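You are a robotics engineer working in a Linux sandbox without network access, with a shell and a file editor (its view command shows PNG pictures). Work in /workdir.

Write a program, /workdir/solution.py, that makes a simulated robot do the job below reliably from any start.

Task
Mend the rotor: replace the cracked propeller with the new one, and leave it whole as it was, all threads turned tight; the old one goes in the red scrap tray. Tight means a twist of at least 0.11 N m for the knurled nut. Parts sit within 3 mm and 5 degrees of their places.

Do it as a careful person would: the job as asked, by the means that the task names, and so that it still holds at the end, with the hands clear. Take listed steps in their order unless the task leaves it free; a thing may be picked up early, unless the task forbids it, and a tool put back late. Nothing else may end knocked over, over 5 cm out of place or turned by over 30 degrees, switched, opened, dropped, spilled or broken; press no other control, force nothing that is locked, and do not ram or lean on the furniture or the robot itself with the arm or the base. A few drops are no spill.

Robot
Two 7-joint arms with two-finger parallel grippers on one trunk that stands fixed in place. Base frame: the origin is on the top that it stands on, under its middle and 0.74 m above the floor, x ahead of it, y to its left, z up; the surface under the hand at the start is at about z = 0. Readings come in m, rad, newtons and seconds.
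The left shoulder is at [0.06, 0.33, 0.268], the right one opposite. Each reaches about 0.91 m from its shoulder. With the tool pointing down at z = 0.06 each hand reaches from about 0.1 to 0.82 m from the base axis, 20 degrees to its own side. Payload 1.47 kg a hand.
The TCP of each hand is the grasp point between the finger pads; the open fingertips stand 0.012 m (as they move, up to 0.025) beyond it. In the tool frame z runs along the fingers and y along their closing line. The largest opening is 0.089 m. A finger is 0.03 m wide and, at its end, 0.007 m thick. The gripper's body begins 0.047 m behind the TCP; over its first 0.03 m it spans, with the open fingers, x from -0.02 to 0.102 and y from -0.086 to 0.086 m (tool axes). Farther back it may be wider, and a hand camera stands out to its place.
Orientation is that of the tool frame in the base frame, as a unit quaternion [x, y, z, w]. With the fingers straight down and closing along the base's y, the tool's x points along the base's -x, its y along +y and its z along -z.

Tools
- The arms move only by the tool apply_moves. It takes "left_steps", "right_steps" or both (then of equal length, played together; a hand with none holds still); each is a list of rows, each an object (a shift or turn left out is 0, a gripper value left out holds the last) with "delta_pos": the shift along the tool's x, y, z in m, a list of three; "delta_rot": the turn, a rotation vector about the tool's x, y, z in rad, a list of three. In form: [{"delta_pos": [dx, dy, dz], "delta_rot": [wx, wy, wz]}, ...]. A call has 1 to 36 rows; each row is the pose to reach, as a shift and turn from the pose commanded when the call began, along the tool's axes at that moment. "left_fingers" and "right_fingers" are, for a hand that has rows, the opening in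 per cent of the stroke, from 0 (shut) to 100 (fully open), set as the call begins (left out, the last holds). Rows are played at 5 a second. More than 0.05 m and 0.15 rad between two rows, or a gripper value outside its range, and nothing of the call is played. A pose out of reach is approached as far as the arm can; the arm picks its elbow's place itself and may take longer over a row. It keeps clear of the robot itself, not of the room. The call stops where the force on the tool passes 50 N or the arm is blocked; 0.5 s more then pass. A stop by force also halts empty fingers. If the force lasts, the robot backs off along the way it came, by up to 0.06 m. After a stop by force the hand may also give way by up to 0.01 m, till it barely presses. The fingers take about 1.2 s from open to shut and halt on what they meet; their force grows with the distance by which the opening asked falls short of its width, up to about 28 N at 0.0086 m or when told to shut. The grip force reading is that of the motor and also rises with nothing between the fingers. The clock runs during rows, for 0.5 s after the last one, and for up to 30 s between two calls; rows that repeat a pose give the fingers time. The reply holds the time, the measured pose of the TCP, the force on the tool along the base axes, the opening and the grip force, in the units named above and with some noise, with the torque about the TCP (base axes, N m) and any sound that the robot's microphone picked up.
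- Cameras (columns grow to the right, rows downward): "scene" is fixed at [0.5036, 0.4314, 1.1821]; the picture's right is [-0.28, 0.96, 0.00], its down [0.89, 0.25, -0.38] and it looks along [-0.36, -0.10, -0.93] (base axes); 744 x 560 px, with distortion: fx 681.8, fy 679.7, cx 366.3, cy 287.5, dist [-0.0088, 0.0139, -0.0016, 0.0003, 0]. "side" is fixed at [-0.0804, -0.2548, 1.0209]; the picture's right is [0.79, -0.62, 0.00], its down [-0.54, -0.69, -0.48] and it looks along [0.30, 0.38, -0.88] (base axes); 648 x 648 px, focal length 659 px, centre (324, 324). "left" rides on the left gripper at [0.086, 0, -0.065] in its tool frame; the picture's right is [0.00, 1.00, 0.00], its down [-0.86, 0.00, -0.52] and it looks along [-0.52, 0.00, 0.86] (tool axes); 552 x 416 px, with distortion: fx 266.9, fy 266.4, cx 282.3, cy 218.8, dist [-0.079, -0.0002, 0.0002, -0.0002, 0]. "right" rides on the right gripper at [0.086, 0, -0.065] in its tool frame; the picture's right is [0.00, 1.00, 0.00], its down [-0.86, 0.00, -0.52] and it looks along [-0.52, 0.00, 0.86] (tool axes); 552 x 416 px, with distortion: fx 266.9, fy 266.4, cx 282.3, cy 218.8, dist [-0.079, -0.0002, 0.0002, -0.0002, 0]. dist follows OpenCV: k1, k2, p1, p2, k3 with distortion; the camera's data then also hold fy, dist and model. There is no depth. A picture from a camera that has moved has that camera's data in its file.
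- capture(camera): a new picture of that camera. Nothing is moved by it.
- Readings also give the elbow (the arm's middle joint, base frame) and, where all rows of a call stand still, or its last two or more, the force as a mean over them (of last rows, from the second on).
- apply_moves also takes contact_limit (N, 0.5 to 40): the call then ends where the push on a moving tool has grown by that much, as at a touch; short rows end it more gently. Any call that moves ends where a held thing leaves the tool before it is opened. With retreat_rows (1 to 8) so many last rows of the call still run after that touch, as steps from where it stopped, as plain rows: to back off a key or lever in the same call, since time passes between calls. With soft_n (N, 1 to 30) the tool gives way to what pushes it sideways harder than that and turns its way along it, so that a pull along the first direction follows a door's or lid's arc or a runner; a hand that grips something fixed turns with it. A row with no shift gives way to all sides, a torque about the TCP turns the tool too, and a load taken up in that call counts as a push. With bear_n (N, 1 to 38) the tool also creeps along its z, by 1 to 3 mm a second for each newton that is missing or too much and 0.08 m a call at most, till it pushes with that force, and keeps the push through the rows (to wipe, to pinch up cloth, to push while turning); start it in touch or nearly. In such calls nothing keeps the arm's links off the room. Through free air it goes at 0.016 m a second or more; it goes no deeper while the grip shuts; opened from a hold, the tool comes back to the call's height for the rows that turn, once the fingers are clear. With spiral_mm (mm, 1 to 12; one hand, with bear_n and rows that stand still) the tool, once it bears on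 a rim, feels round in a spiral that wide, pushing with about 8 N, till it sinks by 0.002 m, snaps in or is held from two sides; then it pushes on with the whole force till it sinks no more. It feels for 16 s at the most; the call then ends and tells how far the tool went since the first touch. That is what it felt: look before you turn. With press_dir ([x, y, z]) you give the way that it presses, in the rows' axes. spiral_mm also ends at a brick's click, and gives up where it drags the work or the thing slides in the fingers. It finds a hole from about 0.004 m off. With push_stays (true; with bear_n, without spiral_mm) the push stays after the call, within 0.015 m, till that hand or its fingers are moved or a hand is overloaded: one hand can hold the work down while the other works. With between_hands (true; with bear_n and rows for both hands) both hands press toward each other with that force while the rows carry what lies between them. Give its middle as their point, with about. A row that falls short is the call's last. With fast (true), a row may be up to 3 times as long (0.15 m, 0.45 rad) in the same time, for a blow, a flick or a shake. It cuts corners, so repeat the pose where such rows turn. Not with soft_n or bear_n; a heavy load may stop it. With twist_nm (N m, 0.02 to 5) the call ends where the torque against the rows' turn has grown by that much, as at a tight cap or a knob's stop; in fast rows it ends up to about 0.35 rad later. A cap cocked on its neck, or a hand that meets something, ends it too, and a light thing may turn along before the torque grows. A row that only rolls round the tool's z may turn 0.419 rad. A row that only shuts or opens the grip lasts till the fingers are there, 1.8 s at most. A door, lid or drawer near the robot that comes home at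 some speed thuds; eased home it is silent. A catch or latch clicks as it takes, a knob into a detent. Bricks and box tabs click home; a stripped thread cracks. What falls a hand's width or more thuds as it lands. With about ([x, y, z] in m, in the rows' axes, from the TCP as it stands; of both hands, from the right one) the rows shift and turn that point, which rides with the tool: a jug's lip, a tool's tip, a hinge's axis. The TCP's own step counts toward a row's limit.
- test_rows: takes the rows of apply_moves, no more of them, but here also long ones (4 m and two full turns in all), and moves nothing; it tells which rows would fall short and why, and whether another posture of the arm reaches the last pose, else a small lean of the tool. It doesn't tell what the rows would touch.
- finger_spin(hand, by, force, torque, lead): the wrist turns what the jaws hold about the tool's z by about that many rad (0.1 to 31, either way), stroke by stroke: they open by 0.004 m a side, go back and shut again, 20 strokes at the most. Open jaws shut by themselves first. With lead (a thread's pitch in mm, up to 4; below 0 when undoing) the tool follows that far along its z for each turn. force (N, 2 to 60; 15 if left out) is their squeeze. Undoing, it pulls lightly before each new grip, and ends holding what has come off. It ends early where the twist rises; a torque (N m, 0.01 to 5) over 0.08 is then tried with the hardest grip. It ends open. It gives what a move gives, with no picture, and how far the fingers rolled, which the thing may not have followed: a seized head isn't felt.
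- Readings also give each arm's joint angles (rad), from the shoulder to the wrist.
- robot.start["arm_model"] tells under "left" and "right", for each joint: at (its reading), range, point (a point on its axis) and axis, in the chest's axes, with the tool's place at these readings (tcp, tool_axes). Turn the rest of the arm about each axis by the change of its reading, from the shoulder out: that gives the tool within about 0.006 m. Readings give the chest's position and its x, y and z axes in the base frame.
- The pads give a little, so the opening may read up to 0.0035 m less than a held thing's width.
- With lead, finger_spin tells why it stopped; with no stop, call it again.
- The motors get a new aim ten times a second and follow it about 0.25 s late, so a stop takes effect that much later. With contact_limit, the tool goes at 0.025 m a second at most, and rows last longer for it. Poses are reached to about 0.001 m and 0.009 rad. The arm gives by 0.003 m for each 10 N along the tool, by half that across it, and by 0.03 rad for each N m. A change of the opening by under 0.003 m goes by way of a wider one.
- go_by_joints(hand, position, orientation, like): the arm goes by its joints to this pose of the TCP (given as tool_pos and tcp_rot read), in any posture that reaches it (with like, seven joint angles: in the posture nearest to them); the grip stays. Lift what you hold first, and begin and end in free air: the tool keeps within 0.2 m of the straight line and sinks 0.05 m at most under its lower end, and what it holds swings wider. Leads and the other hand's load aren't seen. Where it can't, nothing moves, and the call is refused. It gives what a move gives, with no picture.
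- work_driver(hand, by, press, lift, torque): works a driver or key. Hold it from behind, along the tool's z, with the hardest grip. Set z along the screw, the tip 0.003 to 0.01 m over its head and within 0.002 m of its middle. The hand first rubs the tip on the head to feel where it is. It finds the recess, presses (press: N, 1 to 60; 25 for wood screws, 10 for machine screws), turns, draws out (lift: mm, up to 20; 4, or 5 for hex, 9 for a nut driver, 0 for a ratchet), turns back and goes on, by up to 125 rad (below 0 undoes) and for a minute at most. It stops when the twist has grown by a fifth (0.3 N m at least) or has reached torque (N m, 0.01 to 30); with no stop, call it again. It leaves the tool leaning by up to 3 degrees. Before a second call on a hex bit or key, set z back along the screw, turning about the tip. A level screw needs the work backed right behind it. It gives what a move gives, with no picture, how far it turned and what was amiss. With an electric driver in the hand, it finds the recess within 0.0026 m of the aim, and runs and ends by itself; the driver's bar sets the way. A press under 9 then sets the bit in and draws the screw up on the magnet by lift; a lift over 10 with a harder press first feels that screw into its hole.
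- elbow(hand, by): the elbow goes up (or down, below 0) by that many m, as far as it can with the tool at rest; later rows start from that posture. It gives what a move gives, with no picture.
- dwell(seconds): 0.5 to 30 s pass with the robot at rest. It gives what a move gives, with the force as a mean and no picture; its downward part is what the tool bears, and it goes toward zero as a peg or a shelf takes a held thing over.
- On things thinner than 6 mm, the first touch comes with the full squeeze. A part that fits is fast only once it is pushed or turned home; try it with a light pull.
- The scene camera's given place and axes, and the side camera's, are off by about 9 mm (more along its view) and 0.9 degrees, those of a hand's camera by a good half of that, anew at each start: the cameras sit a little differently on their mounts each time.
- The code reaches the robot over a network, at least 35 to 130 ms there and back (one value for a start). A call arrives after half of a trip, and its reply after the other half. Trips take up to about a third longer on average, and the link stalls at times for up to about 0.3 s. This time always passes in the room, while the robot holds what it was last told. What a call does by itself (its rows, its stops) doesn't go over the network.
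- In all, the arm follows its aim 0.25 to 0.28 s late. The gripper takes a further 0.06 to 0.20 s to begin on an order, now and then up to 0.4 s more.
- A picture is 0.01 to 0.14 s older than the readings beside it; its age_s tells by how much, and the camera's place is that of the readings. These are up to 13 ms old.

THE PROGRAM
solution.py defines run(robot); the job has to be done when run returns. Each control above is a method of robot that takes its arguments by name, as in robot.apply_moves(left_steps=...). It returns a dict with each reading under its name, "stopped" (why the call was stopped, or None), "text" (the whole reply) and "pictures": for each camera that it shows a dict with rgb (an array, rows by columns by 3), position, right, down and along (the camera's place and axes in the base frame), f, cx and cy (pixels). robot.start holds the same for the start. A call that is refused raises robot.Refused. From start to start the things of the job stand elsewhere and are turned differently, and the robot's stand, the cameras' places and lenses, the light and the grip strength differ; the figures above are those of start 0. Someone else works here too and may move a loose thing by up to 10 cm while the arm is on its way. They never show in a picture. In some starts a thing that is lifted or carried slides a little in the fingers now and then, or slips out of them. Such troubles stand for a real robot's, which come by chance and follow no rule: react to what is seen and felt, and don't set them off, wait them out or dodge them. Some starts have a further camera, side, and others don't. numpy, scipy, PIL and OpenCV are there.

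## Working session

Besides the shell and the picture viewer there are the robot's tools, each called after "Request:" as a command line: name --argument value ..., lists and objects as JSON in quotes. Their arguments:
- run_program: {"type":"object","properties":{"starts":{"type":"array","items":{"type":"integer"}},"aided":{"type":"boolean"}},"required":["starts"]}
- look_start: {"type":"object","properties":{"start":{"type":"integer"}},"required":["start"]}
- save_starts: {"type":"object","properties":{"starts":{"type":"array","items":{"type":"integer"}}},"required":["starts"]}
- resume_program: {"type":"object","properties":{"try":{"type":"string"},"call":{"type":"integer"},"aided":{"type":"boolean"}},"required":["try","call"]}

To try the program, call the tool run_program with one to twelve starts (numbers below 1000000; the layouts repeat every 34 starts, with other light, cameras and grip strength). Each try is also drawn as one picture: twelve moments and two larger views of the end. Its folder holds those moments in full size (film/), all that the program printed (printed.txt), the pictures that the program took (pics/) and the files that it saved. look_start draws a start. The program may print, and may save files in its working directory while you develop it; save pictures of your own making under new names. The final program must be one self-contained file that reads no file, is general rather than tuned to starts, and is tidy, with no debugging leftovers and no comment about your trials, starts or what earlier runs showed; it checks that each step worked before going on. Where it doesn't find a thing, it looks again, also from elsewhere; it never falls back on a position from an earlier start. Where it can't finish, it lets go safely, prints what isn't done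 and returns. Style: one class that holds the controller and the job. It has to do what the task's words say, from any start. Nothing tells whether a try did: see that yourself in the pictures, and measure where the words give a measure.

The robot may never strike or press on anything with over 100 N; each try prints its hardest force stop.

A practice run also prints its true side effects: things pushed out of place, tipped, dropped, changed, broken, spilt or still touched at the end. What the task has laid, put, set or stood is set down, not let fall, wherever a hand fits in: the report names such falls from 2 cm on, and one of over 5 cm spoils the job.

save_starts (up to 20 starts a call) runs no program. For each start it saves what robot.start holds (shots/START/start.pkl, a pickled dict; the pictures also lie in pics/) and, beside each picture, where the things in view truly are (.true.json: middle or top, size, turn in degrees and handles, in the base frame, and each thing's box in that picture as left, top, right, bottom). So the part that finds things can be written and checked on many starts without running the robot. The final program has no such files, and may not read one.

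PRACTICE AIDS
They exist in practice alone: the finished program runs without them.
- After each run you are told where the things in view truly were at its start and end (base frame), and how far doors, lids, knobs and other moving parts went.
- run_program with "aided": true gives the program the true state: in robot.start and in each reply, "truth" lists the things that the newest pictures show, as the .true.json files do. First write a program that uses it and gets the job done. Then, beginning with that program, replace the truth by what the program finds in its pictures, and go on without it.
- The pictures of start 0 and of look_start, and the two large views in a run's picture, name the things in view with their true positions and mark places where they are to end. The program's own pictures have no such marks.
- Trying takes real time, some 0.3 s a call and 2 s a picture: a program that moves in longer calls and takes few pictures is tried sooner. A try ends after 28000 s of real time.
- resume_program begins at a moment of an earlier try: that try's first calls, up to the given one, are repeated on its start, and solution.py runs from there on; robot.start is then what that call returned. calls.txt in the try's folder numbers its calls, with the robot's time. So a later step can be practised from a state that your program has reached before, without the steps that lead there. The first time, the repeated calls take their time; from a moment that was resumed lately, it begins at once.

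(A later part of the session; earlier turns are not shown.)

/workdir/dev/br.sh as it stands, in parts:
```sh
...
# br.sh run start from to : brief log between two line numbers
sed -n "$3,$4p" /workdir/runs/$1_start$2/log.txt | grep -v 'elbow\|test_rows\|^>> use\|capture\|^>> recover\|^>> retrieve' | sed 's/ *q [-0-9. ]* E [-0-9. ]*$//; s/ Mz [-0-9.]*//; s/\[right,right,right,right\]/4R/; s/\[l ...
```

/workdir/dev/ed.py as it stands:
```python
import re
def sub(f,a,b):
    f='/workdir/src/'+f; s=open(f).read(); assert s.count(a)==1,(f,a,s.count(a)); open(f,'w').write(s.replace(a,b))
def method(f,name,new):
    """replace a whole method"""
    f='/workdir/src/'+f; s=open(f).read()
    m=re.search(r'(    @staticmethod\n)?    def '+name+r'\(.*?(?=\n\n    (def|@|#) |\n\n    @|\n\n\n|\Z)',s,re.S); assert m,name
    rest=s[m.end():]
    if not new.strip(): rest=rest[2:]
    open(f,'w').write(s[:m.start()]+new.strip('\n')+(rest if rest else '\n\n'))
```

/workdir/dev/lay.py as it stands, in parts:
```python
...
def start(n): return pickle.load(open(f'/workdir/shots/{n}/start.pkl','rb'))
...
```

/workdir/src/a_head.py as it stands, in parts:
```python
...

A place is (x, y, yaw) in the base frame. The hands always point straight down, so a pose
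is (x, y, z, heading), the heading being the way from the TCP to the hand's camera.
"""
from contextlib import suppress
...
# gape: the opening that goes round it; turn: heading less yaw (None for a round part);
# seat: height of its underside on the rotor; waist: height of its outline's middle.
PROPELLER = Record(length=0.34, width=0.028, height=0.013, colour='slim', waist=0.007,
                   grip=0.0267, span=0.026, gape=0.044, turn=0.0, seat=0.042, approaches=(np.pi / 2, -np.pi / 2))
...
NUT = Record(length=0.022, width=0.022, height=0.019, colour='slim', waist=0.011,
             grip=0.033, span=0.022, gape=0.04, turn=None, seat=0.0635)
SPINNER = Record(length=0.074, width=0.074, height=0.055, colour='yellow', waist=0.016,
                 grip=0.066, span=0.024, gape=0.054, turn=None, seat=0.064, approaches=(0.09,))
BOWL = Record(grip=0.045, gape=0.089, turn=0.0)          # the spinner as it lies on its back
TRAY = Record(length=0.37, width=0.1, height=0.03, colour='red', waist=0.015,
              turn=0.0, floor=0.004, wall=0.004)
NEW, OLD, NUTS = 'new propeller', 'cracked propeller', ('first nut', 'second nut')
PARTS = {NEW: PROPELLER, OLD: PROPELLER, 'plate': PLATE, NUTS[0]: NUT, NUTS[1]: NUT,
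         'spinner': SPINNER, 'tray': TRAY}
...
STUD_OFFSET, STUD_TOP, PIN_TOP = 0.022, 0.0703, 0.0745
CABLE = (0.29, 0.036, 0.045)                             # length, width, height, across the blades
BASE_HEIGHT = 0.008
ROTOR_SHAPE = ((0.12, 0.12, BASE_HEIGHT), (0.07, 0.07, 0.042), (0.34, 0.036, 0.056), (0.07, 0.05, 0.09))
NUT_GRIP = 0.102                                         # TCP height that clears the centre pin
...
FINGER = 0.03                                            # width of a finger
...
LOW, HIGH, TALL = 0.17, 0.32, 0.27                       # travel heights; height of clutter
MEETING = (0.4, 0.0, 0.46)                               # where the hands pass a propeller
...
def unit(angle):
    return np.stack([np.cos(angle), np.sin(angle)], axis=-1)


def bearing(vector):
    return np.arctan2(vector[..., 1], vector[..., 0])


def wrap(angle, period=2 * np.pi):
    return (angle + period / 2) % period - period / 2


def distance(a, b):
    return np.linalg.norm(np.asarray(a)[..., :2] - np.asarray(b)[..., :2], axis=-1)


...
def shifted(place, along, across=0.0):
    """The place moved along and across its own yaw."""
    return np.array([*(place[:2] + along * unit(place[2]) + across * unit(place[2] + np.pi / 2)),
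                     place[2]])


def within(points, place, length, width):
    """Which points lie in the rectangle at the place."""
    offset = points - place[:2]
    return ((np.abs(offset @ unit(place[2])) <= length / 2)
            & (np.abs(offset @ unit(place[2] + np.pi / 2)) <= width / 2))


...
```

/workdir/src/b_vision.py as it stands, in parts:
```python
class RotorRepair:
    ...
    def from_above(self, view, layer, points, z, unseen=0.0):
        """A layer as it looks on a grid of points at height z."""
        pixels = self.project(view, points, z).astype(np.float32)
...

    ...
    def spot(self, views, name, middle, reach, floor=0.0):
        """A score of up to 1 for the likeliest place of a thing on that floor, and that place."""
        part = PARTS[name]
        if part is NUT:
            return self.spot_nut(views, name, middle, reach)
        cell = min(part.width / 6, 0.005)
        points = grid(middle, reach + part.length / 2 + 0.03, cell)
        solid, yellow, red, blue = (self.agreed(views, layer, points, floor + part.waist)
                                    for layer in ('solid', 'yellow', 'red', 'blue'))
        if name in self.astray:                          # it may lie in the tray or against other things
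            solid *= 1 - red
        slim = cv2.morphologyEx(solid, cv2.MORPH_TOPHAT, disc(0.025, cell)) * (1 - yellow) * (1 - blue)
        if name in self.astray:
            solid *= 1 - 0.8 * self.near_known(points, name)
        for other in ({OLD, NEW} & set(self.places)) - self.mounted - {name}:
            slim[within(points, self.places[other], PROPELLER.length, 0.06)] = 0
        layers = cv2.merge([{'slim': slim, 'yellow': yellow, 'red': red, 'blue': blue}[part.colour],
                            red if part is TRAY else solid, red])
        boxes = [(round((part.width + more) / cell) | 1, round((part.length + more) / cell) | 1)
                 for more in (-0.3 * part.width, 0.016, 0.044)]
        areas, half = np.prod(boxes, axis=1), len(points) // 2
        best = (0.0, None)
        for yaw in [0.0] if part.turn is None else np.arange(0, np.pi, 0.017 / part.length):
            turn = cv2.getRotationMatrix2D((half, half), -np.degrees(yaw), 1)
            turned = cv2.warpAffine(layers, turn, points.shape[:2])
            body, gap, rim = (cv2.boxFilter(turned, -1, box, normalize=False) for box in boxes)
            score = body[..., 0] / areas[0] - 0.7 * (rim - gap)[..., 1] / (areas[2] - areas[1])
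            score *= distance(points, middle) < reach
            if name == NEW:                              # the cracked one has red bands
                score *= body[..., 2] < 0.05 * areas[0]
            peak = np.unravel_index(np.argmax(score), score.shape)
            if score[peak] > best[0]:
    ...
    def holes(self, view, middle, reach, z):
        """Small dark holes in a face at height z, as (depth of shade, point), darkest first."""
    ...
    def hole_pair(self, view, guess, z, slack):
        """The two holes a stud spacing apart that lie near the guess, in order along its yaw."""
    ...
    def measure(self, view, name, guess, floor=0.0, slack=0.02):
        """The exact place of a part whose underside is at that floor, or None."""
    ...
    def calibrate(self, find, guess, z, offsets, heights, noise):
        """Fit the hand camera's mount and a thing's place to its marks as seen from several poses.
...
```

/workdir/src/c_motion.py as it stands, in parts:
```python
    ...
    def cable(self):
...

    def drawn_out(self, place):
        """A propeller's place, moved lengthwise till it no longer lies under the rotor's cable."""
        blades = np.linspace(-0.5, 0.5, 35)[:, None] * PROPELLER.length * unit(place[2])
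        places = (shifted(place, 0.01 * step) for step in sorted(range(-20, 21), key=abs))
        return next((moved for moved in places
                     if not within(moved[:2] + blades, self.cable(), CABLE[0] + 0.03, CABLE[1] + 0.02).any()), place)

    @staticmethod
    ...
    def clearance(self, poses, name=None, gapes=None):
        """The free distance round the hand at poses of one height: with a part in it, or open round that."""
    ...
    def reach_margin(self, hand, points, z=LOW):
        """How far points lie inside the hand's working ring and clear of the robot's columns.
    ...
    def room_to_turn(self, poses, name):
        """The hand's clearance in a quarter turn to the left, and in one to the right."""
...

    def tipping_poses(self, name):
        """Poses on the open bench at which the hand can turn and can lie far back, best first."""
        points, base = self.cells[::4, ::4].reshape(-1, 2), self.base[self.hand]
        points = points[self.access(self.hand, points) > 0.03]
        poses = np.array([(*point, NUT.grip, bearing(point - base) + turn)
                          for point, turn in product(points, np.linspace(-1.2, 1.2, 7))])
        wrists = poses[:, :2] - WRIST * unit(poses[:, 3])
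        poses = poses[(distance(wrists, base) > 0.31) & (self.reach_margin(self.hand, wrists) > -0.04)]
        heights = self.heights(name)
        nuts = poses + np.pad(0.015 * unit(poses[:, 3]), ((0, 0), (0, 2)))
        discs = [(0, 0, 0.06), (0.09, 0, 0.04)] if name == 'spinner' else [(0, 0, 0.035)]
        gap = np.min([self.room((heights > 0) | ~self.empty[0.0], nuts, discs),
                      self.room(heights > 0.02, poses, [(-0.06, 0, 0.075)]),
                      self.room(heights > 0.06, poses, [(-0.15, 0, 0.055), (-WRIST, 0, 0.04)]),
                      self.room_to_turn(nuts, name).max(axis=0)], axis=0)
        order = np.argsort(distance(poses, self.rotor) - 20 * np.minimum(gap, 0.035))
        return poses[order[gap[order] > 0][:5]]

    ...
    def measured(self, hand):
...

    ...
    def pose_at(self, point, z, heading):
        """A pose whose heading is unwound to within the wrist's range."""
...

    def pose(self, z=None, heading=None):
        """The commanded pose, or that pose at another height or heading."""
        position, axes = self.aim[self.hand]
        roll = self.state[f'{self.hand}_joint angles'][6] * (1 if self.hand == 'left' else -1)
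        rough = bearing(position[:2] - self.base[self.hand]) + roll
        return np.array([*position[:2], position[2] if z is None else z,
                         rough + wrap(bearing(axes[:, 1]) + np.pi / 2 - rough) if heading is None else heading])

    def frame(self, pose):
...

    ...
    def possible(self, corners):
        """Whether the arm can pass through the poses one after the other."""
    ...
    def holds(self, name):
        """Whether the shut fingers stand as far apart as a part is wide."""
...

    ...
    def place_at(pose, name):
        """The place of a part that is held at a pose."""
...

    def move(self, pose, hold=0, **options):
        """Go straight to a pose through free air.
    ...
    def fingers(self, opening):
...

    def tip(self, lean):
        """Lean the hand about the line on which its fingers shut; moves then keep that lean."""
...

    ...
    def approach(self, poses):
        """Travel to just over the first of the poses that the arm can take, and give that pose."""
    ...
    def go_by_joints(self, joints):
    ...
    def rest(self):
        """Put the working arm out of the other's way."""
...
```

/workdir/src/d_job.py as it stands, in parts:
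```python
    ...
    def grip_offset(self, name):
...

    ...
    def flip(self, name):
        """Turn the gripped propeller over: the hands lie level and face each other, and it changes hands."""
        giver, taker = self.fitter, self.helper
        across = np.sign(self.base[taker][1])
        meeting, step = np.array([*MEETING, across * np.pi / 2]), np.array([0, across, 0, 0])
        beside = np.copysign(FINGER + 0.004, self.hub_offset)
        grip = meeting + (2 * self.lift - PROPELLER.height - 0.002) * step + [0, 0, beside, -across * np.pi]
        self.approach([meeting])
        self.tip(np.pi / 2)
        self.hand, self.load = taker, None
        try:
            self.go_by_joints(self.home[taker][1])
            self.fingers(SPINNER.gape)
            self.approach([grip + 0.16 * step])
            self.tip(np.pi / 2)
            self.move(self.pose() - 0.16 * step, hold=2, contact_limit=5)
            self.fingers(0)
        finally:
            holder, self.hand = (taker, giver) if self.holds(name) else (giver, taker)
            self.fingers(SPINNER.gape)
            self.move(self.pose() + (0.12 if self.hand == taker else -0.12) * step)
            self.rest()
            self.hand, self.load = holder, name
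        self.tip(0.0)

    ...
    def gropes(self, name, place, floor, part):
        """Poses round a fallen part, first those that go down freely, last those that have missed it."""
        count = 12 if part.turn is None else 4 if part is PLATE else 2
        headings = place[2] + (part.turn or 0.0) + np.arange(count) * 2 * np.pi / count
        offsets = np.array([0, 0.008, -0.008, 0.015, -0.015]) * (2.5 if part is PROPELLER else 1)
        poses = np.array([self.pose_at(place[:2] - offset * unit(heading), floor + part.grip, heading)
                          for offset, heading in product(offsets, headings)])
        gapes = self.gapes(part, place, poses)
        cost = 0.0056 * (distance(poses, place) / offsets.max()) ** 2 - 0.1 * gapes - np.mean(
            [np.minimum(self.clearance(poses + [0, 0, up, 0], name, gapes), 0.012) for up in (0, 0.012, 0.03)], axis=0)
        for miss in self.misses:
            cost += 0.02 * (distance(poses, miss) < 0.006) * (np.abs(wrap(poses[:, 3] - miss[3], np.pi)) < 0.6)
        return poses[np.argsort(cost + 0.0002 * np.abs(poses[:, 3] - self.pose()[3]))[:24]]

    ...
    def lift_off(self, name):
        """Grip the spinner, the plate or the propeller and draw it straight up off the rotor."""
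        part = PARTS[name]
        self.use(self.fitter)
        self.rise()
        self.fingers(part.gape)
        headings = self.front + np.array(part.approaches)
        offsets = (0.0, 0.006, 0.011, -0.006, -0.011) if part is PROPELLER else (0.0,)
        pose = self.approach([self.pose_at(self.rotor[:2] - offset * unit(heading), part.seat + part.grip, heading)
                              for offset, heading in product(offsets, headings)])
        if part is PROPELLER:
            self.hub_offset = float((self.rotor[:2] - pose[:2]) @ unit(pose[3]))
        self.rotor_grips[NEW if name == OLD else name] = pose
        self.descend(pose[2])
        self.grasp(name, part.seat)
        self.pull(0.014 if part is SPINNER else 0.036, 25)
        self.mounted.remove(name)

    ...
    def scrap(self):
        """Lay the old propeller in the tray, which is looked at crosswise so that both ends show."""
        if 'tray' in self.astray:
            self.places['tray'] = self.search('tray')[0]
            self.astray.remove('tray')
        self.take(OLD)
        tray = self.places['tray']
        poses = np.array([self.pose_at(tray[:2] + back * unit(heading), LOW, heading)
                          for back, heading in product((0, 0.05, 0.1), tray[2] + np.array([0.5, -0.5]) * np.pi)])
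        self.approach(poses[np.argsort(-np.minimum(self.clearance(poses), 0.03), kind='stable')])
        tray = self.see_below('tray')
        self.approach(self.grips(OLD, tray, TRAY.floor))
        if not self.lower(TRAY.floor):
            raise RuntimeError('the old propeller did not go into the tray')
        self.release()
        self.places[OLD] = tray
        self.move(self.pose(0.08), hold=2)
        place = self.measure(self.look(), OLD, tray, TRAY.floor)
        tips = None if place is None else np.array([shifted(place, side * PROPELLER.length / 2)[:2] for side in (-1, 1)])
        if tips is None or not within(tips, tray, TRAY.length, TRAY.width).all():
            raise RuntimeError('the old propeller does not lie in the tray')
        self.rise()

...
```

```bash
cd /workdir; f=runs/061_start120/log.txt; n=$(grep -n '>> flip' $f | cut -d: -f1); sed -n "$n,+75p" $f | cut -c1-330 | sed 's/ Mz [-0-9.]*//'
```

```text
>> flip new propeller
#431 t=763 R n=5  [0.3396, -0.0599, 0.3201] psi 0.0 F [0.6, 0.6, -0.5] op 0.026  q 0.66 -0.31 0.10 2.09 E 0.03 -0.35 0.56
#432 t=764 R n=2  [0.3693, -0.0289, 0.3207] psi 0.0 F [-0.1, -0.2, -0.1] op 0.026  q 0.65 -0.17 0.11 1.96 E 0.06 -0.32 0.56
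#433 t=766 R n=6  [0.368, -0.03, 0.3917] psi 45.0 F [-0.5, -0.5, -0.2] op 0.026  q 0.69 -0.14 0.07 1.73 E 0.06 -0.32 0.57
#434 t=768 R n=6  [0.368, -0.0292, 0.4614] psi 89.8 F [0.1, -0.4, -0.3] op 0.026  q 0.72 -0.06 0.05 1.43 E 0.08 -0.31 0.57
#435 t=769 R n=4  [0.3987, -0.001, 0.4612] psi 89.9 F [0.2, -0.4, 0.5] op 0.026  q 0.72 0.09 0.06 1.25 E 0.11 -0.28 0.55
#436 t=770 R n=1  [0.3992, -0.0008, 0.4618] psi 89.9 F [0.8, 0.0, -0.2] op 0.026  q 0.69 0.01 0.04 1.37 E 0.10 -0.29 0.56
#437 t=771 R n=1  [0.399, -0.0, 0.4617] psi 90.2 F [-0.8, -0.6, -1.1] op 0.026  q 0.66 -0.07 0.01 1.50 E 0.08 -0.31 0.56
#438 t=772 R n=1  [0.3989, 0.0002, 0.4613] psi 90.1 F [0.2, 0.6, -0.2] op 0.026  q 0.65 -0.15 -0.02 1.62 E 0.07 -0.33 0.57
#439 t=773 R n=1  [0.3992, 0.0001, 0.4615] psi 90.1 F [-0.1, -0.3, -0.2] op 0.026  q 0.64 -0.21 -0.05 1.73 E 0.06 -0.34 0.56
#440 t=774 R n=1  [0.3996, -0.0002, 0.4611] psi 90.3 F [0.2, 0.0, -0.3] op 0.026  q 0.64 -0.27 -0.08 1.83 E 0.04 -0.35 0.56
#441 t=774 R n=1  [0.3992, 0.0009, 0.4609] psi 90.7 F [0.7, -0.2, -0.8] op 0.026  q 0.70 -0.32 -0.16 1.93 E 0.03 -0.37 0.56
#442 t=775 R n=1  [0.3991, 0.0012, 0.462] psi 90.4 F [-0.4, 0.0, -0.3] op 0.026  q 0.72 -0.36 -0.20 2.01 E 0.03 -0.38 0.56
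#443 t=776 R n=1  [0.3989, 0.0002, 0.4606] psi 90.3 F [0.5, 0.2, -0.2] op 0.026  q 0.74 -0.39 -0.24 2.09 E 0.02 -0.39 0.56
#444 t=777 R n=1  [0.3991, -0.0, 0.4617] psi 90.2 F [0.6, 0.2, -0.5] op 0.026  q 0.76 -0.42 -0.28 2.16 E 0.01 -0.39 0.56
#445 t=778 R n=1  [0.3994, 0.0002, 0.4605] psi 89.9 F [0.9, 0.4, -0.3] op 0.026  q 0.79 -0.44 -0.32 2.22 E 0.02 -0.40 0.56
#446 t=778 R n=1  [0.3993, 0.0001, 0.4606] psi 89.8 F [0.2, 0.5, -0.8] op 0.026  q 0.83 -0.45 -0.37 2.28 E 0.02 -0.41 0.55
#447 t=779 R n=1  [0.3989, 0.0008, 0.4617] psi 89.2 F [-0.9, 1.2, -0.3] op 0.026  q 0.85 -0.45 -0.41 2.32 E 0.02 -0.41 0.55
#448 t=780 R n=1  [0.3991, 0.0007, 0.4612] psi 0.0 F [-0.1, 0.1, -1.0] op 0.026  q 0.88 -0.44 -0.46 2.37 E 0.03 -0.41 0.55
#449 t=784 go_byL n=0  [0.3517, 0.4738, 0.4196] psi 180.0 F [-1.0, 0.3, 0.0] op 0.0434  q -0.85 -0.49 0.27 1.93 E 0.01 0.25 0.55
#450 t=785 L n=5 {'f': 60.67} [0.3516, 0.4738, 0.4196] psi 179.9 F [-0.3, 0.9, 0.1] op 0.0546  q -0.85 -0.49 0.27 1.93 E 0.01 0.25 0.55
#452 t=786 elbowL n=0 {'by': 0.2} [0.3516, 0.4738, 0.4196] psi 179.9 F [0.0, -0.1, 0.0] op 0.0546 ['left hand out of reach, approached as far as the arm can: row 1'] q -0.85 -0.49 0.27 1.93 E 0.01 0.25 0.55
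#453 t=788 L n=6  [0.3597, 0.4274, 0.4189] psi 134.9 F [0.3, -0.3, 0.0] op 0.0546  q -0.64 -0.51 0.22 1.95 E -0.01 0.26 0.55
#454 t=789 elbowL n=0 {'by': 0.2} [0.3599, 0.4274, 0.4189] psi 135.1 F [0.4, -0.4, -0.1] op 0.0546 ['left hand out of reach, approached as far as the arm can: row 1'] q -0.64 -0.51 0.22 1.95 E -0.01 0.26 0.55
#455 t=791 L n=6  [0.3672, 0.3829, 0.4189] psi 89.7 F [-0.3, 0.5, -0.2] op 0.0546  q -0.42 -0.52 0.17 1.96 E -0.03 0.28 0.55
#456 t=793 L n=6  [0.3769, 0.3366, 0.4191] psi 44.9 F [-0.8, 0.4, 0.3] op 0.0546  q -0.22 -0.49 0.13 1.95 E -0.03 0.30 0.55
#457 t=794 L n=2  [0.375, 0.3358, 0.4941] psi 45.0 F [-0.2, -0.1, -0.8] op 0.0546  q -0.22 -0.39 0.13 1.64 E -0.00 0.31 0.56
#458 t=796 L n=6  [0.3843, 0.291, 0.494] psi -0.1 F [-0.2, -0.5, -0.6] op 0.0546  q -0.04 -0.35 0.11 1.61 E 0.01 0.32 0.56
#459 t=798 L n=6  [0.3917, 0.245, 0.4943] psi -44.9 F [-0.2, 0.0, -0.3] op 0.0546  q 0.12 -0.30 0.10 1.56 E 0.02 0.33 0.56
#460 t=800 L n=8  [0.4005, 0.1992, 0.4936] psi -90.2 F [0.3, -0.1, -0.8] op 0.0546  q 0.26 -0.23 0.09 1.50 E 0.04 0.33 0.56
#461 t=801 L n=1  [0.4003, 0.1997, 0.4941] psi -89.8 F [0.8, -0.1, 0.0] op 0.0546  q 0.24 -0.27 0.03 1.55 E 0.03 0.34 0.56
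#462 t=802 L n=1  [0.4007, 0.1988, 0.4941] psi -89.8 F [0.4, 0.3, 0.9] op 0.0546  q 0.23 -0.30 -0.02 1.60 E 0.02 0.34 0.56
#463 t=802 L n=1  [0.4001, 0.1993, 0.4946] psi -90.1 F [0.9, -0.1, -0.2] op 0.0546  q 0.23 -0.34 -0.08 1.66 E 0.02 0.34 0.56
#464 t=803 L n=1  [0.4004, 0.1996, 0.4944] psi -90.1 F [0.8, 0.4, 0.0] op 0.0546  q 0.22 -0.36 -0.13 1.72 E 0.00 0.35 0.56
#465 t=804 L n=1  [0.4001, 0.1994, 0.4941] psi -90.0 F [0.7, 0.2, -0.3] op 0.0546  q 0.22 -0.39 -0.18 1.79 E -0.00 0.35 0.56
#466 t=805 L n=1  [0.4002, 0.1999, 0.4943] psi -90.2 F [0.4, -0.3, -0.1] op 0.0546  q 0.22 -0.42 -0.24 1.85 E -0.01 0.36 0.56
#467 t=806 L n=1  [0.4001, 0.1995, 0.4943] psi -90.0 F [-0.7, -0.5, 0.0] op 0.0546  q 0.22 -0.43 -0.28 1.92 E -0.01 0.36 0.55
#468 t=807 L n=1  [0.4, 0.1997, 0.494] psi -89.8 F [-0.2, 0.6, -0.3] op 0.0546  q 0.23 -0.45 -0.33 1.98 E -0.02 0.36 0.56
#469 t=808 L n=1  [0.3992, 0.1993, 0.4941] psi -89.9 F [0.7, 0.4, 1.1] op 0.0546  q 0.21 -0.46 -0.35 2.04 E -0.02 0.36 0.55
#470 t=808 L n=1  [0.3992, 0.1998, 0.4938] psi -90.1 F [-0.8, -0.3, -0.8] op 0.0546  q 0.22 -0.46 -0.40 2.10 E -0.02 0.37 0.55
#471 t=809 L n=1  [0.3992, 0.1997, 0.4944] psi -90.4 F [0.4, 0.4, 1.1] op 0.0546  q 0.23 -0.46 -0.44 2.17 E -0.02 0.37 0.55
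#472 t=810 L n=1  [0.3994, 0.1997, 0.4943] psi -89.0 F [1.0, -0.9, 0.0] op 0.0546  q 0.24 -0.46 -0.48 2.23 E -0.02 0.38 0.55
#473 t=811 L n=1  [0.3992, 0.1997, 0.4944] psi -179.9 F [0.8, -0.4, 0.1] op 0.0546  q 0.26 -0.45 -0.52 2.29 E -0.02 0.38 0.55
#474 t=818 L n=6 {'cl': 5} [0.4008, 0.0404, 0.4945] psi -179.9 F [-0.3, -0.1, -0.5] op 0.0546  q 0.40 -0.45 -0.18 2.34 E -0.01 0.37 0.55
#475 t=820 L n=5 {'f': 0.0} [0.4, 0.0401, 0.4943] psi -179.9 F [-3.2, -0.1, 0.0] op 0.0261  q 0.40 -0.45 -0.18 2.34 E -0.01 0.37 0.55
#476 t=823 R n=5 {'f': 60.67} [0.3991, 0.0004, 0.4608] psi 0.0 F [-0.2, 0.0, 0.1] op 0.0543  q 0.88 -0.44 -0.46 2.37 E 0.03 -0.41 0.55
#477 t=825 R n=3  [0.4003, -0.0721, 0.4599] psi 71.5 F [0.3, 0.8, -0.3] op 0.0543 ['the right forearm leant on something, up to 58 N', 'row 3: the arm was blocked (forearm on something outside); c=m'] q 0.70 -0.52 -0.51 2.41 E -0.00 -0.42 0.54
!! flip: RuntimeError the arm was stopped on its way
Traceback (most recent call last):
  File "solution.py", line 1626, in run
    EXPERIMENT(job) if EXPERIMENT else job.run()
    ~~~~~~~~~~^^^^^
  File "solution.py", line 1659, in EXPERIMENT
    job.take(NEW); job.flip(NEW); print(job.hand, job.load); job.park(); report(job,'new',('scene',None))
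                   ~~~~~~~~^^^^^
  File "solution.py", line 1587, in wrapped
    try: r = fn(self, *a, **k)
             ~~^^^^^^^^^^^^^^^
  File "solution.py", line 1070, in flip
    self.move(self.pose() + (0.12 if self.hand == taker else -0.12) * step)
    ~~~~~~~~~^^^^^^^^^^^^^^^^^^^^^^^^^^^^^^^^^^^^^^^^^^^^^^^^^^^^^^^^^^^^^^
  File "solution.py", line 646, in move
    raise RuntimeError('the arm was stopped on its way')
RuntimeError: the arm was stopped on its way
```

View /workdir/runs/061_start120/film.png

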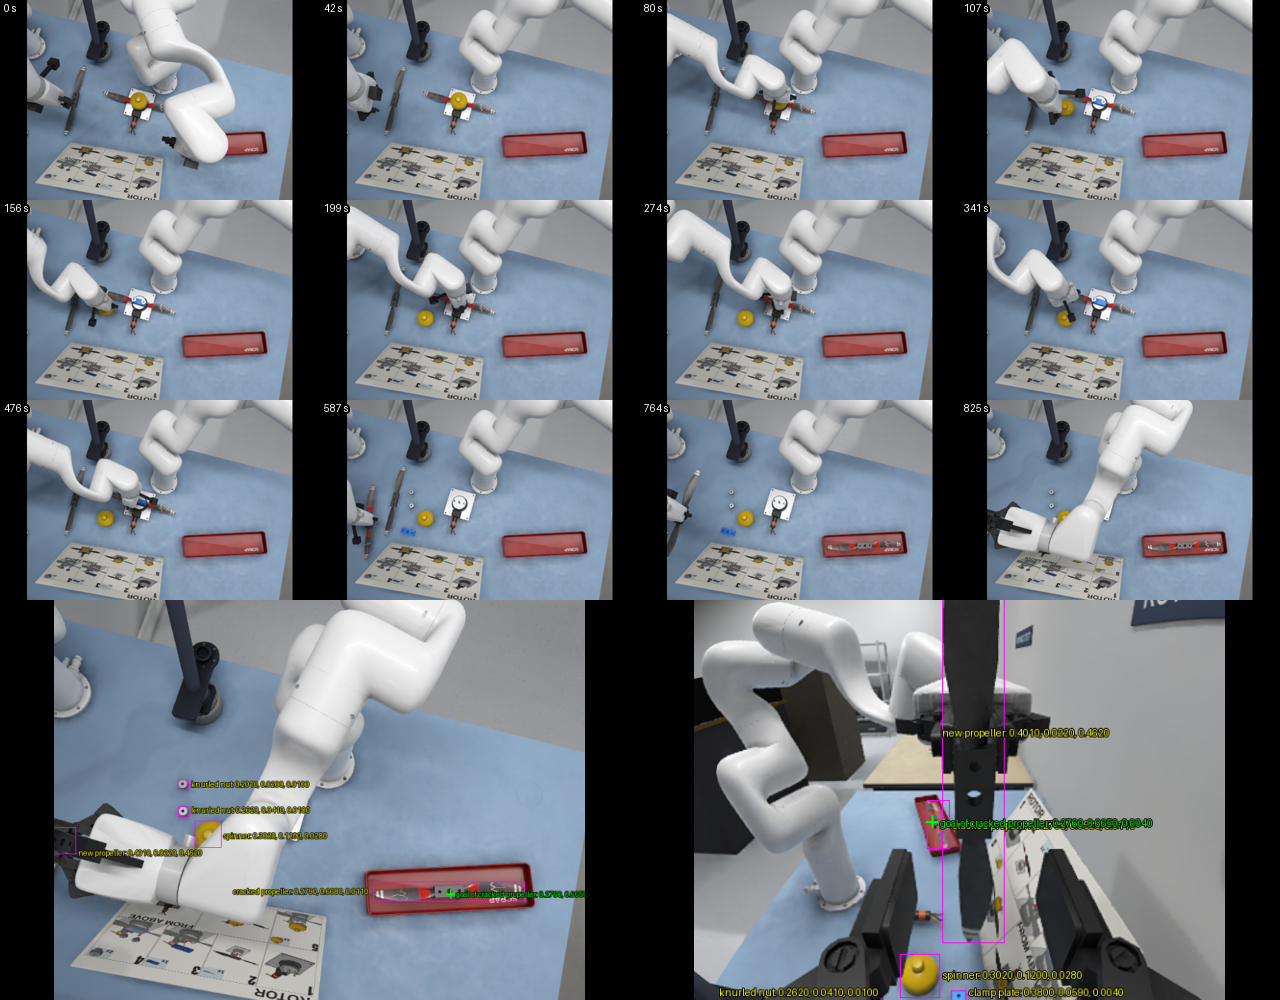

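```bash
cd /workdir; python3 - <<'E'
import sys; sys.path.insert(0,'dev')
from ed import *
method('d_job.py','flip','''
    def flip(self, name):
        """Turn the gripped propeller over: the hands lie level and face each other, and it changes hands.

        Only the inner arm slides in and out, as the other has the end of the bench behind it.
        """
        giver, taker = self.fitter, self.helper
        across, back = np.sign(self.base[taker][1]), np.sign(self.base[self.inner][1]) * np.array([0, 0.16, 0, 0])
        poses = {giver: np.array([*MEETING, across * np.pi / 2]) + 0.4 * back}
        poses[taker] = poses[giver] + [0, across * (2 * self.lift - PROPELLER.height - 0.002),
                                       np.copysign(FINGER + 0.004, self.hub_offset), -across * np.pi]
        poses[self.inner] += back
        self.approach([poses[giver]])
        self.tip(np.pi / 2)
        self.hand, self.load = taker, None
        try:
            self.go_by_joints(self.home[taker][1])
            self.fingers(SPINNER.gape)
            self.approach([poses[taker]])
            self.tip(np.pi / 2)
            self.hand = self.inner
            self.move(self.pose() - back, hold=2, contact_limit=5)
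            self.hand = taker
            self.fingers(0)
        finally:
            self.hand = taker
            holder, other = (taker, giver) if self.holds(name) else (giver, taker)
            self.hand = other
            self.fingers(SPINNER.gape)
            self.hand = self.inner
            self.move(np.array([*poses[self.inner][:3], self.pose()[3]]))
            self.hand = other
            self.rest()
            self.hand, self.load = holder, name
        self.tip(0.0)
''')
E
awk 'length>110{print FILENAME":"FNR": "$0}' src/[a-d]_*.py
```

```text
src/a_head.py:20:                    grip=0.0267, span=0.026, gape=0.044, turn=0.0, seat=0.042, approaches=(np.pi / 2, -np.pi / 2))
src/b_vision.py:142:             grey, shown = (self.from_above(view, layer, points, NUT.waist, 1.0) for layer in ('grey', 'solid'))
src/b_vision.py:145:         score = cv2.blur(solid * np.minimum(small / 2, 1), (7, 7)) - 0.4 * cv2.filter2D(solid, -1, rim / rim.sum())
src/b_vision.py:161:         areas = np.array([cv2.morphologyEx(self.from_above(view, 'yellow', points, 0.035), cv2.MORPH_CLOSE, dent).sum()
src/b_vision.py:170:         points = np.array([[shifted(place, way * along, across)[:2] for across in np.linspace(-0.004, 0.004, 9)]
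src/b_vision.py:218:         for (shade, first), (other, second) in permutations(self.holes(view, guess, STUD_OFFSET + slack, z), 2):
src/c_motion.py:19:             boxes.append((self.drawn_out(self.places[NEW]), PROPELLER.length, PROPELLER.width, PROPELLER.height))
src/c_motion.py:34:                      if not within(moved[:2] + blades, self.cable(), CABLE[0] + 0.03, CABLE[1] + 0.02).any()), place)
src/c_motion.py:117:         return np.array([np.min([self.clearance(poses + [0, 0, 0, side * turn], name) for turn in (0, 0.8, 1.6)], axis=0)
src/c_motion.py:161:                          rough + wrap(bearing(axes[:, 1]) + np.pi / 2 - rough) if heading is None else heading])
src/c_motion.py:243:             share, (position, axes), (seen, seen_axes) = 1 / self.trust[hand], self.aim[hand], self.measured(hand)
src/c_motion.py:270:         if self.rotor is not None and distance(self.pose(), self.rotor) < 0.05 and not self.possible([self.pose(z)]):
src/c_motion.py:283:         vias = [(start[:2] + goal[:2]) / 2, start[:2], goal[:2], *vias[self.reach_margin(self.hand, vias) > 0]]
src/d_job.py:117:         self.rotor = self.calibrate(find, place, SPINNER.seat + SPINNER.waist, [0], (0.23, 0.23, 0.17, 0.17, 0.17), 1.0)
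src/d_job.py:121:         return self.calibrate(lambda view: self.hole_pair(view, place, z, 0.02), place, z, [-STUD_OFFSET, STUD_OFFSET],
src/d_job.py:136:         turns = np.array([0, 1, -1, 2, -2, 3, -3, 4, -4]) * np.pi / 6 if part.turn is None else part.turn + np.array([0, np.pi])
src/d_job.py:137:         poses = np.array([self.pose_at(place[:2] - self.grip_offset(name) * unit(heading), floor + part.grip, heading)
src/d_job.py:281:         across, back = np.sign(self.base[taker][1]), np.sign(self.base[self.inner][1]) * np.array([0, 0.16, 0, 0])
src/d_job.py:339:         if {OLD, NEW} & self.mounted and floor < 0.03 and within(place[:2], self.rotor, PROPELLER.length, 0.036):
src/d_job.py:341:         if name == OLD and distance(tray, place) < TRAY.width / 2 and abs(wrap(place[2] - tray[2], np.pi)) < 0.3:
src/d_job.py:365:             [np.minimum(self.clearance(poses + [0, 0, up, 0], name, gapes), 0.012) for up in (0, 0.012, 0.03)], axis=0)
src/d_job.py:367:             cost += 0.02 * (distance(poses, miss) < 0.006) * (np.abs(wrap(poses[:, 3] - miss[3], np.pi)) < 0.6)
src/d_job.py:391:         poses = np.array([self.pose_at(point, floor + NUT.grip, bearing(shift) + turn) for turn in (1.57, -1.57)])
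src/d_job.py:415:         laid = self.approach([self.pose_at(pose, BOWL.grip, pose[3] + turn) for pose in self.tipping_poses(name)])
src/d_job.py:480:         pose = self.approach([self.pose_at(self.rotor[:2] - offset * unit(heading), part.seat + part.grip, heading)
src/d_job.py:505:         self.state = self.robot.finger_spin(hand=self.hand, by=by, force=force, torque=torque, lead=1 if by > 0 else -1)
src/d_job.py:561:         place = self.measure(view, name, self.place_at(self.pose(), name), floor, 0.005 if name in NUTS else 0.02)
src/d_job.py:679:                           for back, heading in product((0, 0.05, 0.1), tray[2] + np.array([0.5, -0.5]) * np.pi)])
src/d_job.py:689:         tips = None if place is None else np.array([shifted(place, side * PROPELLER.length / 2)[:2] for side in (-1, 1)])
```

```bash
cd /workdir; python3 - <<'E'
import sys; sys.path.insert(0,'dev')
from ed import *
A,B,C,D='a_head.py','b_vision.py','c_motion.py','d_job.py'
sub(A,"""A place is (x, y, yaw) in the base frame. The hands always point straight down, so a pose
is (x, y, z, heading), the heading being the way from the TCP to the hand's camera.
""","""A place is (x, y, yaw) in the base frame. The hands point straight down, and lean only to right
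a fallen part, so a pose is (x, y, z, heading), the heading being the way from the TCP to the
hand's camera. The spinner covers two nuts, which hold the plate and the propeller on two studs.
""")
sub(A,"""# seat: height of its underside on the rotor; waist: height of its outline's middle.
""","""# seat: height of its underside on the rotor; waist: height of its outline's middle;
# approaches: the headings, from the rotor's front, in which it may be gripped on the rotor.
""")
sub(A,"""turn=0.0, seat=0.042, approaches=(np.pi / 2, -np.pi / 2))""","""turn=0.0, seat=0.042,
                   approaches=(np.pi / 2, -np.pi / 2))""")
sub(A,"""BASE_HEIGHT = 0.008
""","""BASE_HEIGHT = 0.008                                      # of the plate that the motor stands on
""")
sub(B,"""            grey, shown = (self.from_above(view, layer, points, NUT.waist, 1.0) for layer in ('grey', 'solid'))
""","""            grey = self.from_above(view, 'grey', points, NUT.waist, 1.0)
            shown = self.from_above(view, 'solid', points, NUT.waist, 1.0)
""")
sub(B,"""        score = cv2.blur(solid * np.minimum(small / 2, 1), (7, 7)) - 0.4 * cv2.filter2D(solid, -1, rim / rim.sum())
""","""        score = cv2.blur(solid * np.minimum(small / 2, 1), (7, 7))
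        score -= 0.4 * cv2.filter2D(solid, -1, rim / rim.sum())
""")
sub(B,"""        areas = np.array([cv2.morphologyEx(self.from_above(view, 'yellow', points, 0.035), cv2.MORPH_CLOSE, dent).sum()
                          for view in views])
""","""        shapes = (self.from_above(view, 'yellow', points, 0.035) for view in views)
        areas = np.array([cv2.morphologyEx(shape, cv2.MORPH_CLOSE, dent).sum() for shape in shapes])
""")
sub(B,"""        points = np.array([[shifted(place, way * along, across)[:2] for across in np.linspace(-0.004, 0.004, 9)]
                           for along in np.linspace(0.1, 0.18, 81)])
""","""        points = np.array([[shifted(place, way * along, across)[:2] for across in 0.001 * np.arange(-4, 5)]
                           for along in np.linspace(0.1, 0.18, 81)])
""")
sub(B,"""        best = (0.0, None)
        for (shade, first), (other, second) in permutations(self.holes(view, guess, STUD_OFFSET + slack, z), 2):
""","""        best, holes = (0.0, None), self.holes(view, guess, STUD_OFFSET + slack, z)
        for (shade, first), (other, second) in permutations(holes, 2):
""")
sub(C,"""            boxes.append((self.drawn_out(self.places[NEW]), PROPELLER.length, PROPELLER.width, PROPELLER.height))
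""","""            way_out = self.drawn_out(self.places[NEW])
            boxes.append((way_out, PROPELLER.length, PROPELLER.width, PROPELLER.height))
""")
sub(C,"""        places = (shifted(place, 0.01 * step) for step in sorted(range(-20, 21), key=abs))
        return next((moved for moved in places
                     if not within(moved[:2] + blades, self.cable(), CABLE[0] + 0.03, CABLE[1] + 0.02).any()), place)
""","""        for step in sorted(range(-20, 21), key=abs):
            moved = shifted(place, 0.01 * step)
            if not within(moved[:2] + blades, self.cable(), CABLE[0] + 0.03, CABLE[1] + 0.02).any():
                return moved
        return place
""")
sub(C,"""        return np.array([np.min([self.clearance(poses + [0, 0, 0, side * turn], name) for turn in (0, 0.8, 1.6)], axis=0)
                         for side in (1, -1)])
""","""        return np.min([[self.clearance(poses + [0, 0, 0, side * turn], name) for side in (1, -1)]
                       for turn in (0, 0.8, 1.6)], axis=0)
""")
sub(C,"""        return np.array([*position[:2], position[2] if z is None else z,
                         rough + wrap(bearing(axes[:, 1]) + np.pi / 2 - rough) if heading is None else heading])
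""","""        if heading is None:
            heading = rough + wrap(bearing(axes[:, 1]) + np.pi / 2 - rough)
        return np.array([*position[:2], position[2] if z is None else z, heading])
""")
sub(C,"""            share, (position, axes), (seen, seen_axes) = 1 / self.trust[hand], self.aim[hand], self.measured(hand)
""","""            share = 1 / self.trust[hand]
            (position, axes), (seen, seen_axes) = self.aim[hand], self.measured(hand)
""")
sub(C,"""        if self.rotor is not None and distance(self.pose(), self.rotor) < 0.05 and not self.possible([self.pose(z)]):
""","""        at_rotor = self.rotor is not None and distance(self.pose(), self.rotor) < 0.05
        if at_rotor and not self.possible([self.pose(z)]):
""")
sub(C,"""        vias = [(start[:2] + goal[:2]) / 2, start[:2], goal[:2], *vias[self.reach_margin(self.hand, vias) > 0]]
""","""        vias = vias[self.reach_margin(self.hand, vias) > 0]
        vias = [(start[:2] + goal[:2]) / 2, start[:2], goal[:2], *vias]
""")
sub(C,"""        nuts = poses + np.pad""","""        lying = poses + np.pad""")
sub(C,"""~self.empty[0.0], nuts, discs)""","""~self.empty[0.0], lying, discs)""")
sub(C,"""self.room_to_turn(nuts, name)""","""self.room_to_turn(lying, name)""")
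sub(D,"""        self.rotor = self.calibrate(find, place, SPINNER.seat + SPINNER.waist, [0], (0.23, 0.23, 0.17, 0.17, 0.17), 1.0)
""","""        heights = (0.23, 0.23, 0.17, 0.17, 0.17)
        self.rotor = self.calibrate(find, place, SPINNER.seat + SPINNER.waist, [0], heights, 1.0)
""")
sub(D,"""        return self.calibrate(lambda view: self.hole_pair(view, place, z, 0.02), place, z, [-STUD_OFFSET, STUD_OFFSET],
                              z + np.array([0.09, 0.09, 0.05, 0.05, 0.05]), 0.4)
""","""        return self.calibrate(lambda view: self.hole_pair(view, place, z, 0.02), place, z,
                              [-STUD_OFFSET, STUD_OFFSET], z + np.array([0.09, 0.09, 0.05, 0.05, 0.05]), 0.4)
""")
sub(D,"""        part = PARTS[name]
        turns = np.array([0, 1, -1, 2, -2, 3, -3, 4, -4]) * np.pi / 6 if part.turn is None else part.turn + np.array([0, np.pi])
        poses = np.array([self.pose_at(place[:2] - self.grip_offset(name) * unit(heading), floor + part.grip, heading)
                          for heading in place[2] + turns])
""","""        part, offset = PARTS[name], self.grip_offset(name)
        if part.turn is None:
            turns = np.array([0, 1, -1, 2, -2, 3, -3, 4, -4]) * np.pi / 6
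        else:
            turns = part.turn + np.array([0, np.pi])
        poses = np.array([self.pose_at(place[:2] - offset * unit(heading), floor + part.grip, heading)
                          for heading in place[2] + turns])
""")
sub(D,"""        across, back = np.sign(self.base[taker][1]), np.sign(self.base[self.inner][1]) * np.array([0, 0.16, 0, 0])
""","""        across = np.sign(self.base[taker][1])
        back = np.sign(self.base[self.inner][1]) * np.array([0, 0.16, 0, 0])
""")
sub(D,"""            self.hand = self.inner
            self.move(np.array([*poses[self.inner][:3], self.pose()[3]]))
""","""            self.hand = self.inner
            if self.lean[self.inner]:
                self.move(np.array([*poses[self.inner][:3], self.pose()[3]]))
""")
sub(D,"""        if {OLD, NEW} & self.mounted and floor < 0.03 and within(place[:2], self.rotor, PROPELLER.length, 0.036):
""","""        in_line = within(place[:2], self.rotor, PROPELLER.length, 0.036)
        if {OLD, NEW} & self.mounted and in_line and floor < 0.03:
""")
sub(D,"""        if name == OLD and distance(tray, place) < TRAY.width / 2 and abs(wrap(place[2] - tray[2], np.pi)) < 0.3:
""","""        lengthwise = abs(wrap(place[2] - tray[2], np.pi)) < 0.3
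        if name == OLD and distance(tray, place) < TRAY.width / 2 and lengthwise:
""")
sub(D,"""        cost = 0.0056 * (distance(poses, place) / offsets.max()) ** 2 - 0.1 * gapes - np.mean(
            [np.minimum(self.clearance(poses + [0, 0, up, 0], name, gapes), 0.012) for up in (0, 0.012, 0.03)], axis=0)
        for miss in self.misses:
            cost += 0.02 * (distance(poses, miss) < 0.006) * (np.abs(wrap(poses[:, 3] - miss[3], np.pi)) < 0.6)
""","""        gaps = [self.clearance(poses + [0, 0, up, 0], name, gapes) for up in (0, 0.012, 0.03)]
        cost = 0.0056 * (distance(poses, place) / offsets.max()) ** 2 - 0.1 * gapes
        cost -= np.minimum(gaps, 0.012).mean(axis=0)
        for miss in self.misses:
            alike = np.abs(wrap(poses[:, 3] - miss[3], np.pi)) < 0.6
            cost += 0.02 * (alike & (distance(poses, miss) < 0.006))
""")
sub(D,"""        poses = np.array([self.pose_at(point, floor + NUT.grip, bearing(shift) + turn) for turn in (1.57, -1.57)])
""","""        poses = np.array([self.pose_at(point, floor + NUT.grip, bearing(shift) + turn)
                          for turn in (np.pi / 2, -np.pi / 2)])
""")
sub(D,"""        laid = self.approach([self.pose_at(pose, BOWL.grip, pose[3] + turn) for pose in self.tipping_poses(name)])
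""","""        laid = self.approach([self.pose_at(pose, BOWL.grip, pose[3] + turn)
                              for pose in self.tipping_poses(name)])
""")
sub(D,"""        headings = self.front + np.array(part.approaches)
""","""        headings, z = self.front + np.array(part.approaches), part.seat + part.grip
""")
sub(D,"""unit(heading), part.seat + part.grip, heading)""","""unit(heading), z, heading)""")
sub(D,"""        self.state = self.robot.finger_spin(hand=self.hand, by=by, force=force, torque=torque, lead=1 if by > 0 else -1)
""","""        self.state = self.robot.finger_spin(hand=self.hand, by=by, force=force, torque=torque,
                                            lead=1 if by > 0 else -1)
""")
sub(D,"""        place = self.measure(view, name, self.place_at(self.pose(), name), floor, 0.005 if name in NUTS else 0.02)
""","""        slack = 0.005 if name in NUTS else 0.02
        place = self.measure(view, name, self.place_at(self.pose(), name), floor, slack)
""")
sub(D,"""        tray = self.places['tray']
        poses = np.array([self.pose_at(tray[:2] + back * unit(heading), LOW, heading)
                          for back, heading in product((0, 0.05, 0.1), tray[2] + np.array([0.5, -0.5]) * np.pi)])
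""","""        tray = self.places['tray']
        headings = (tray[2] + np.pi / 2, tray[2] - np.pi / 2)
        poses = np.array([self.pose_at(tray[:2] + back * unit(heading), LOW, heading)
                          for back, heading in product((0, 0.05, 0.1), headings)])
""")
sub(D,"""        tips = None if place is None else np.array([shifted(place, side * PROPELLER.length / 2)[:2] for side in (-1, 1)])
        if tips is None or not within(tips, tray, TRAY.length, TRAY.width).all():
""","""        if place is None or not all(within(shifted(place, side * PROPELLER.length)[:2], tray,
                                           TRAY.length, TRAY.width) for side in (-0.5, 0.5)):
""")
E
awk 'length>110{print FILENAME":"FNR": "$0}' src/[a-d]_*.py; src/build.sh final; python3 -m pyflakes solution.py 2>&1 | head; cp -r src dev/src_v4
```

```text
1564 ../solution.py
python3.13: No module named pyflakes
```

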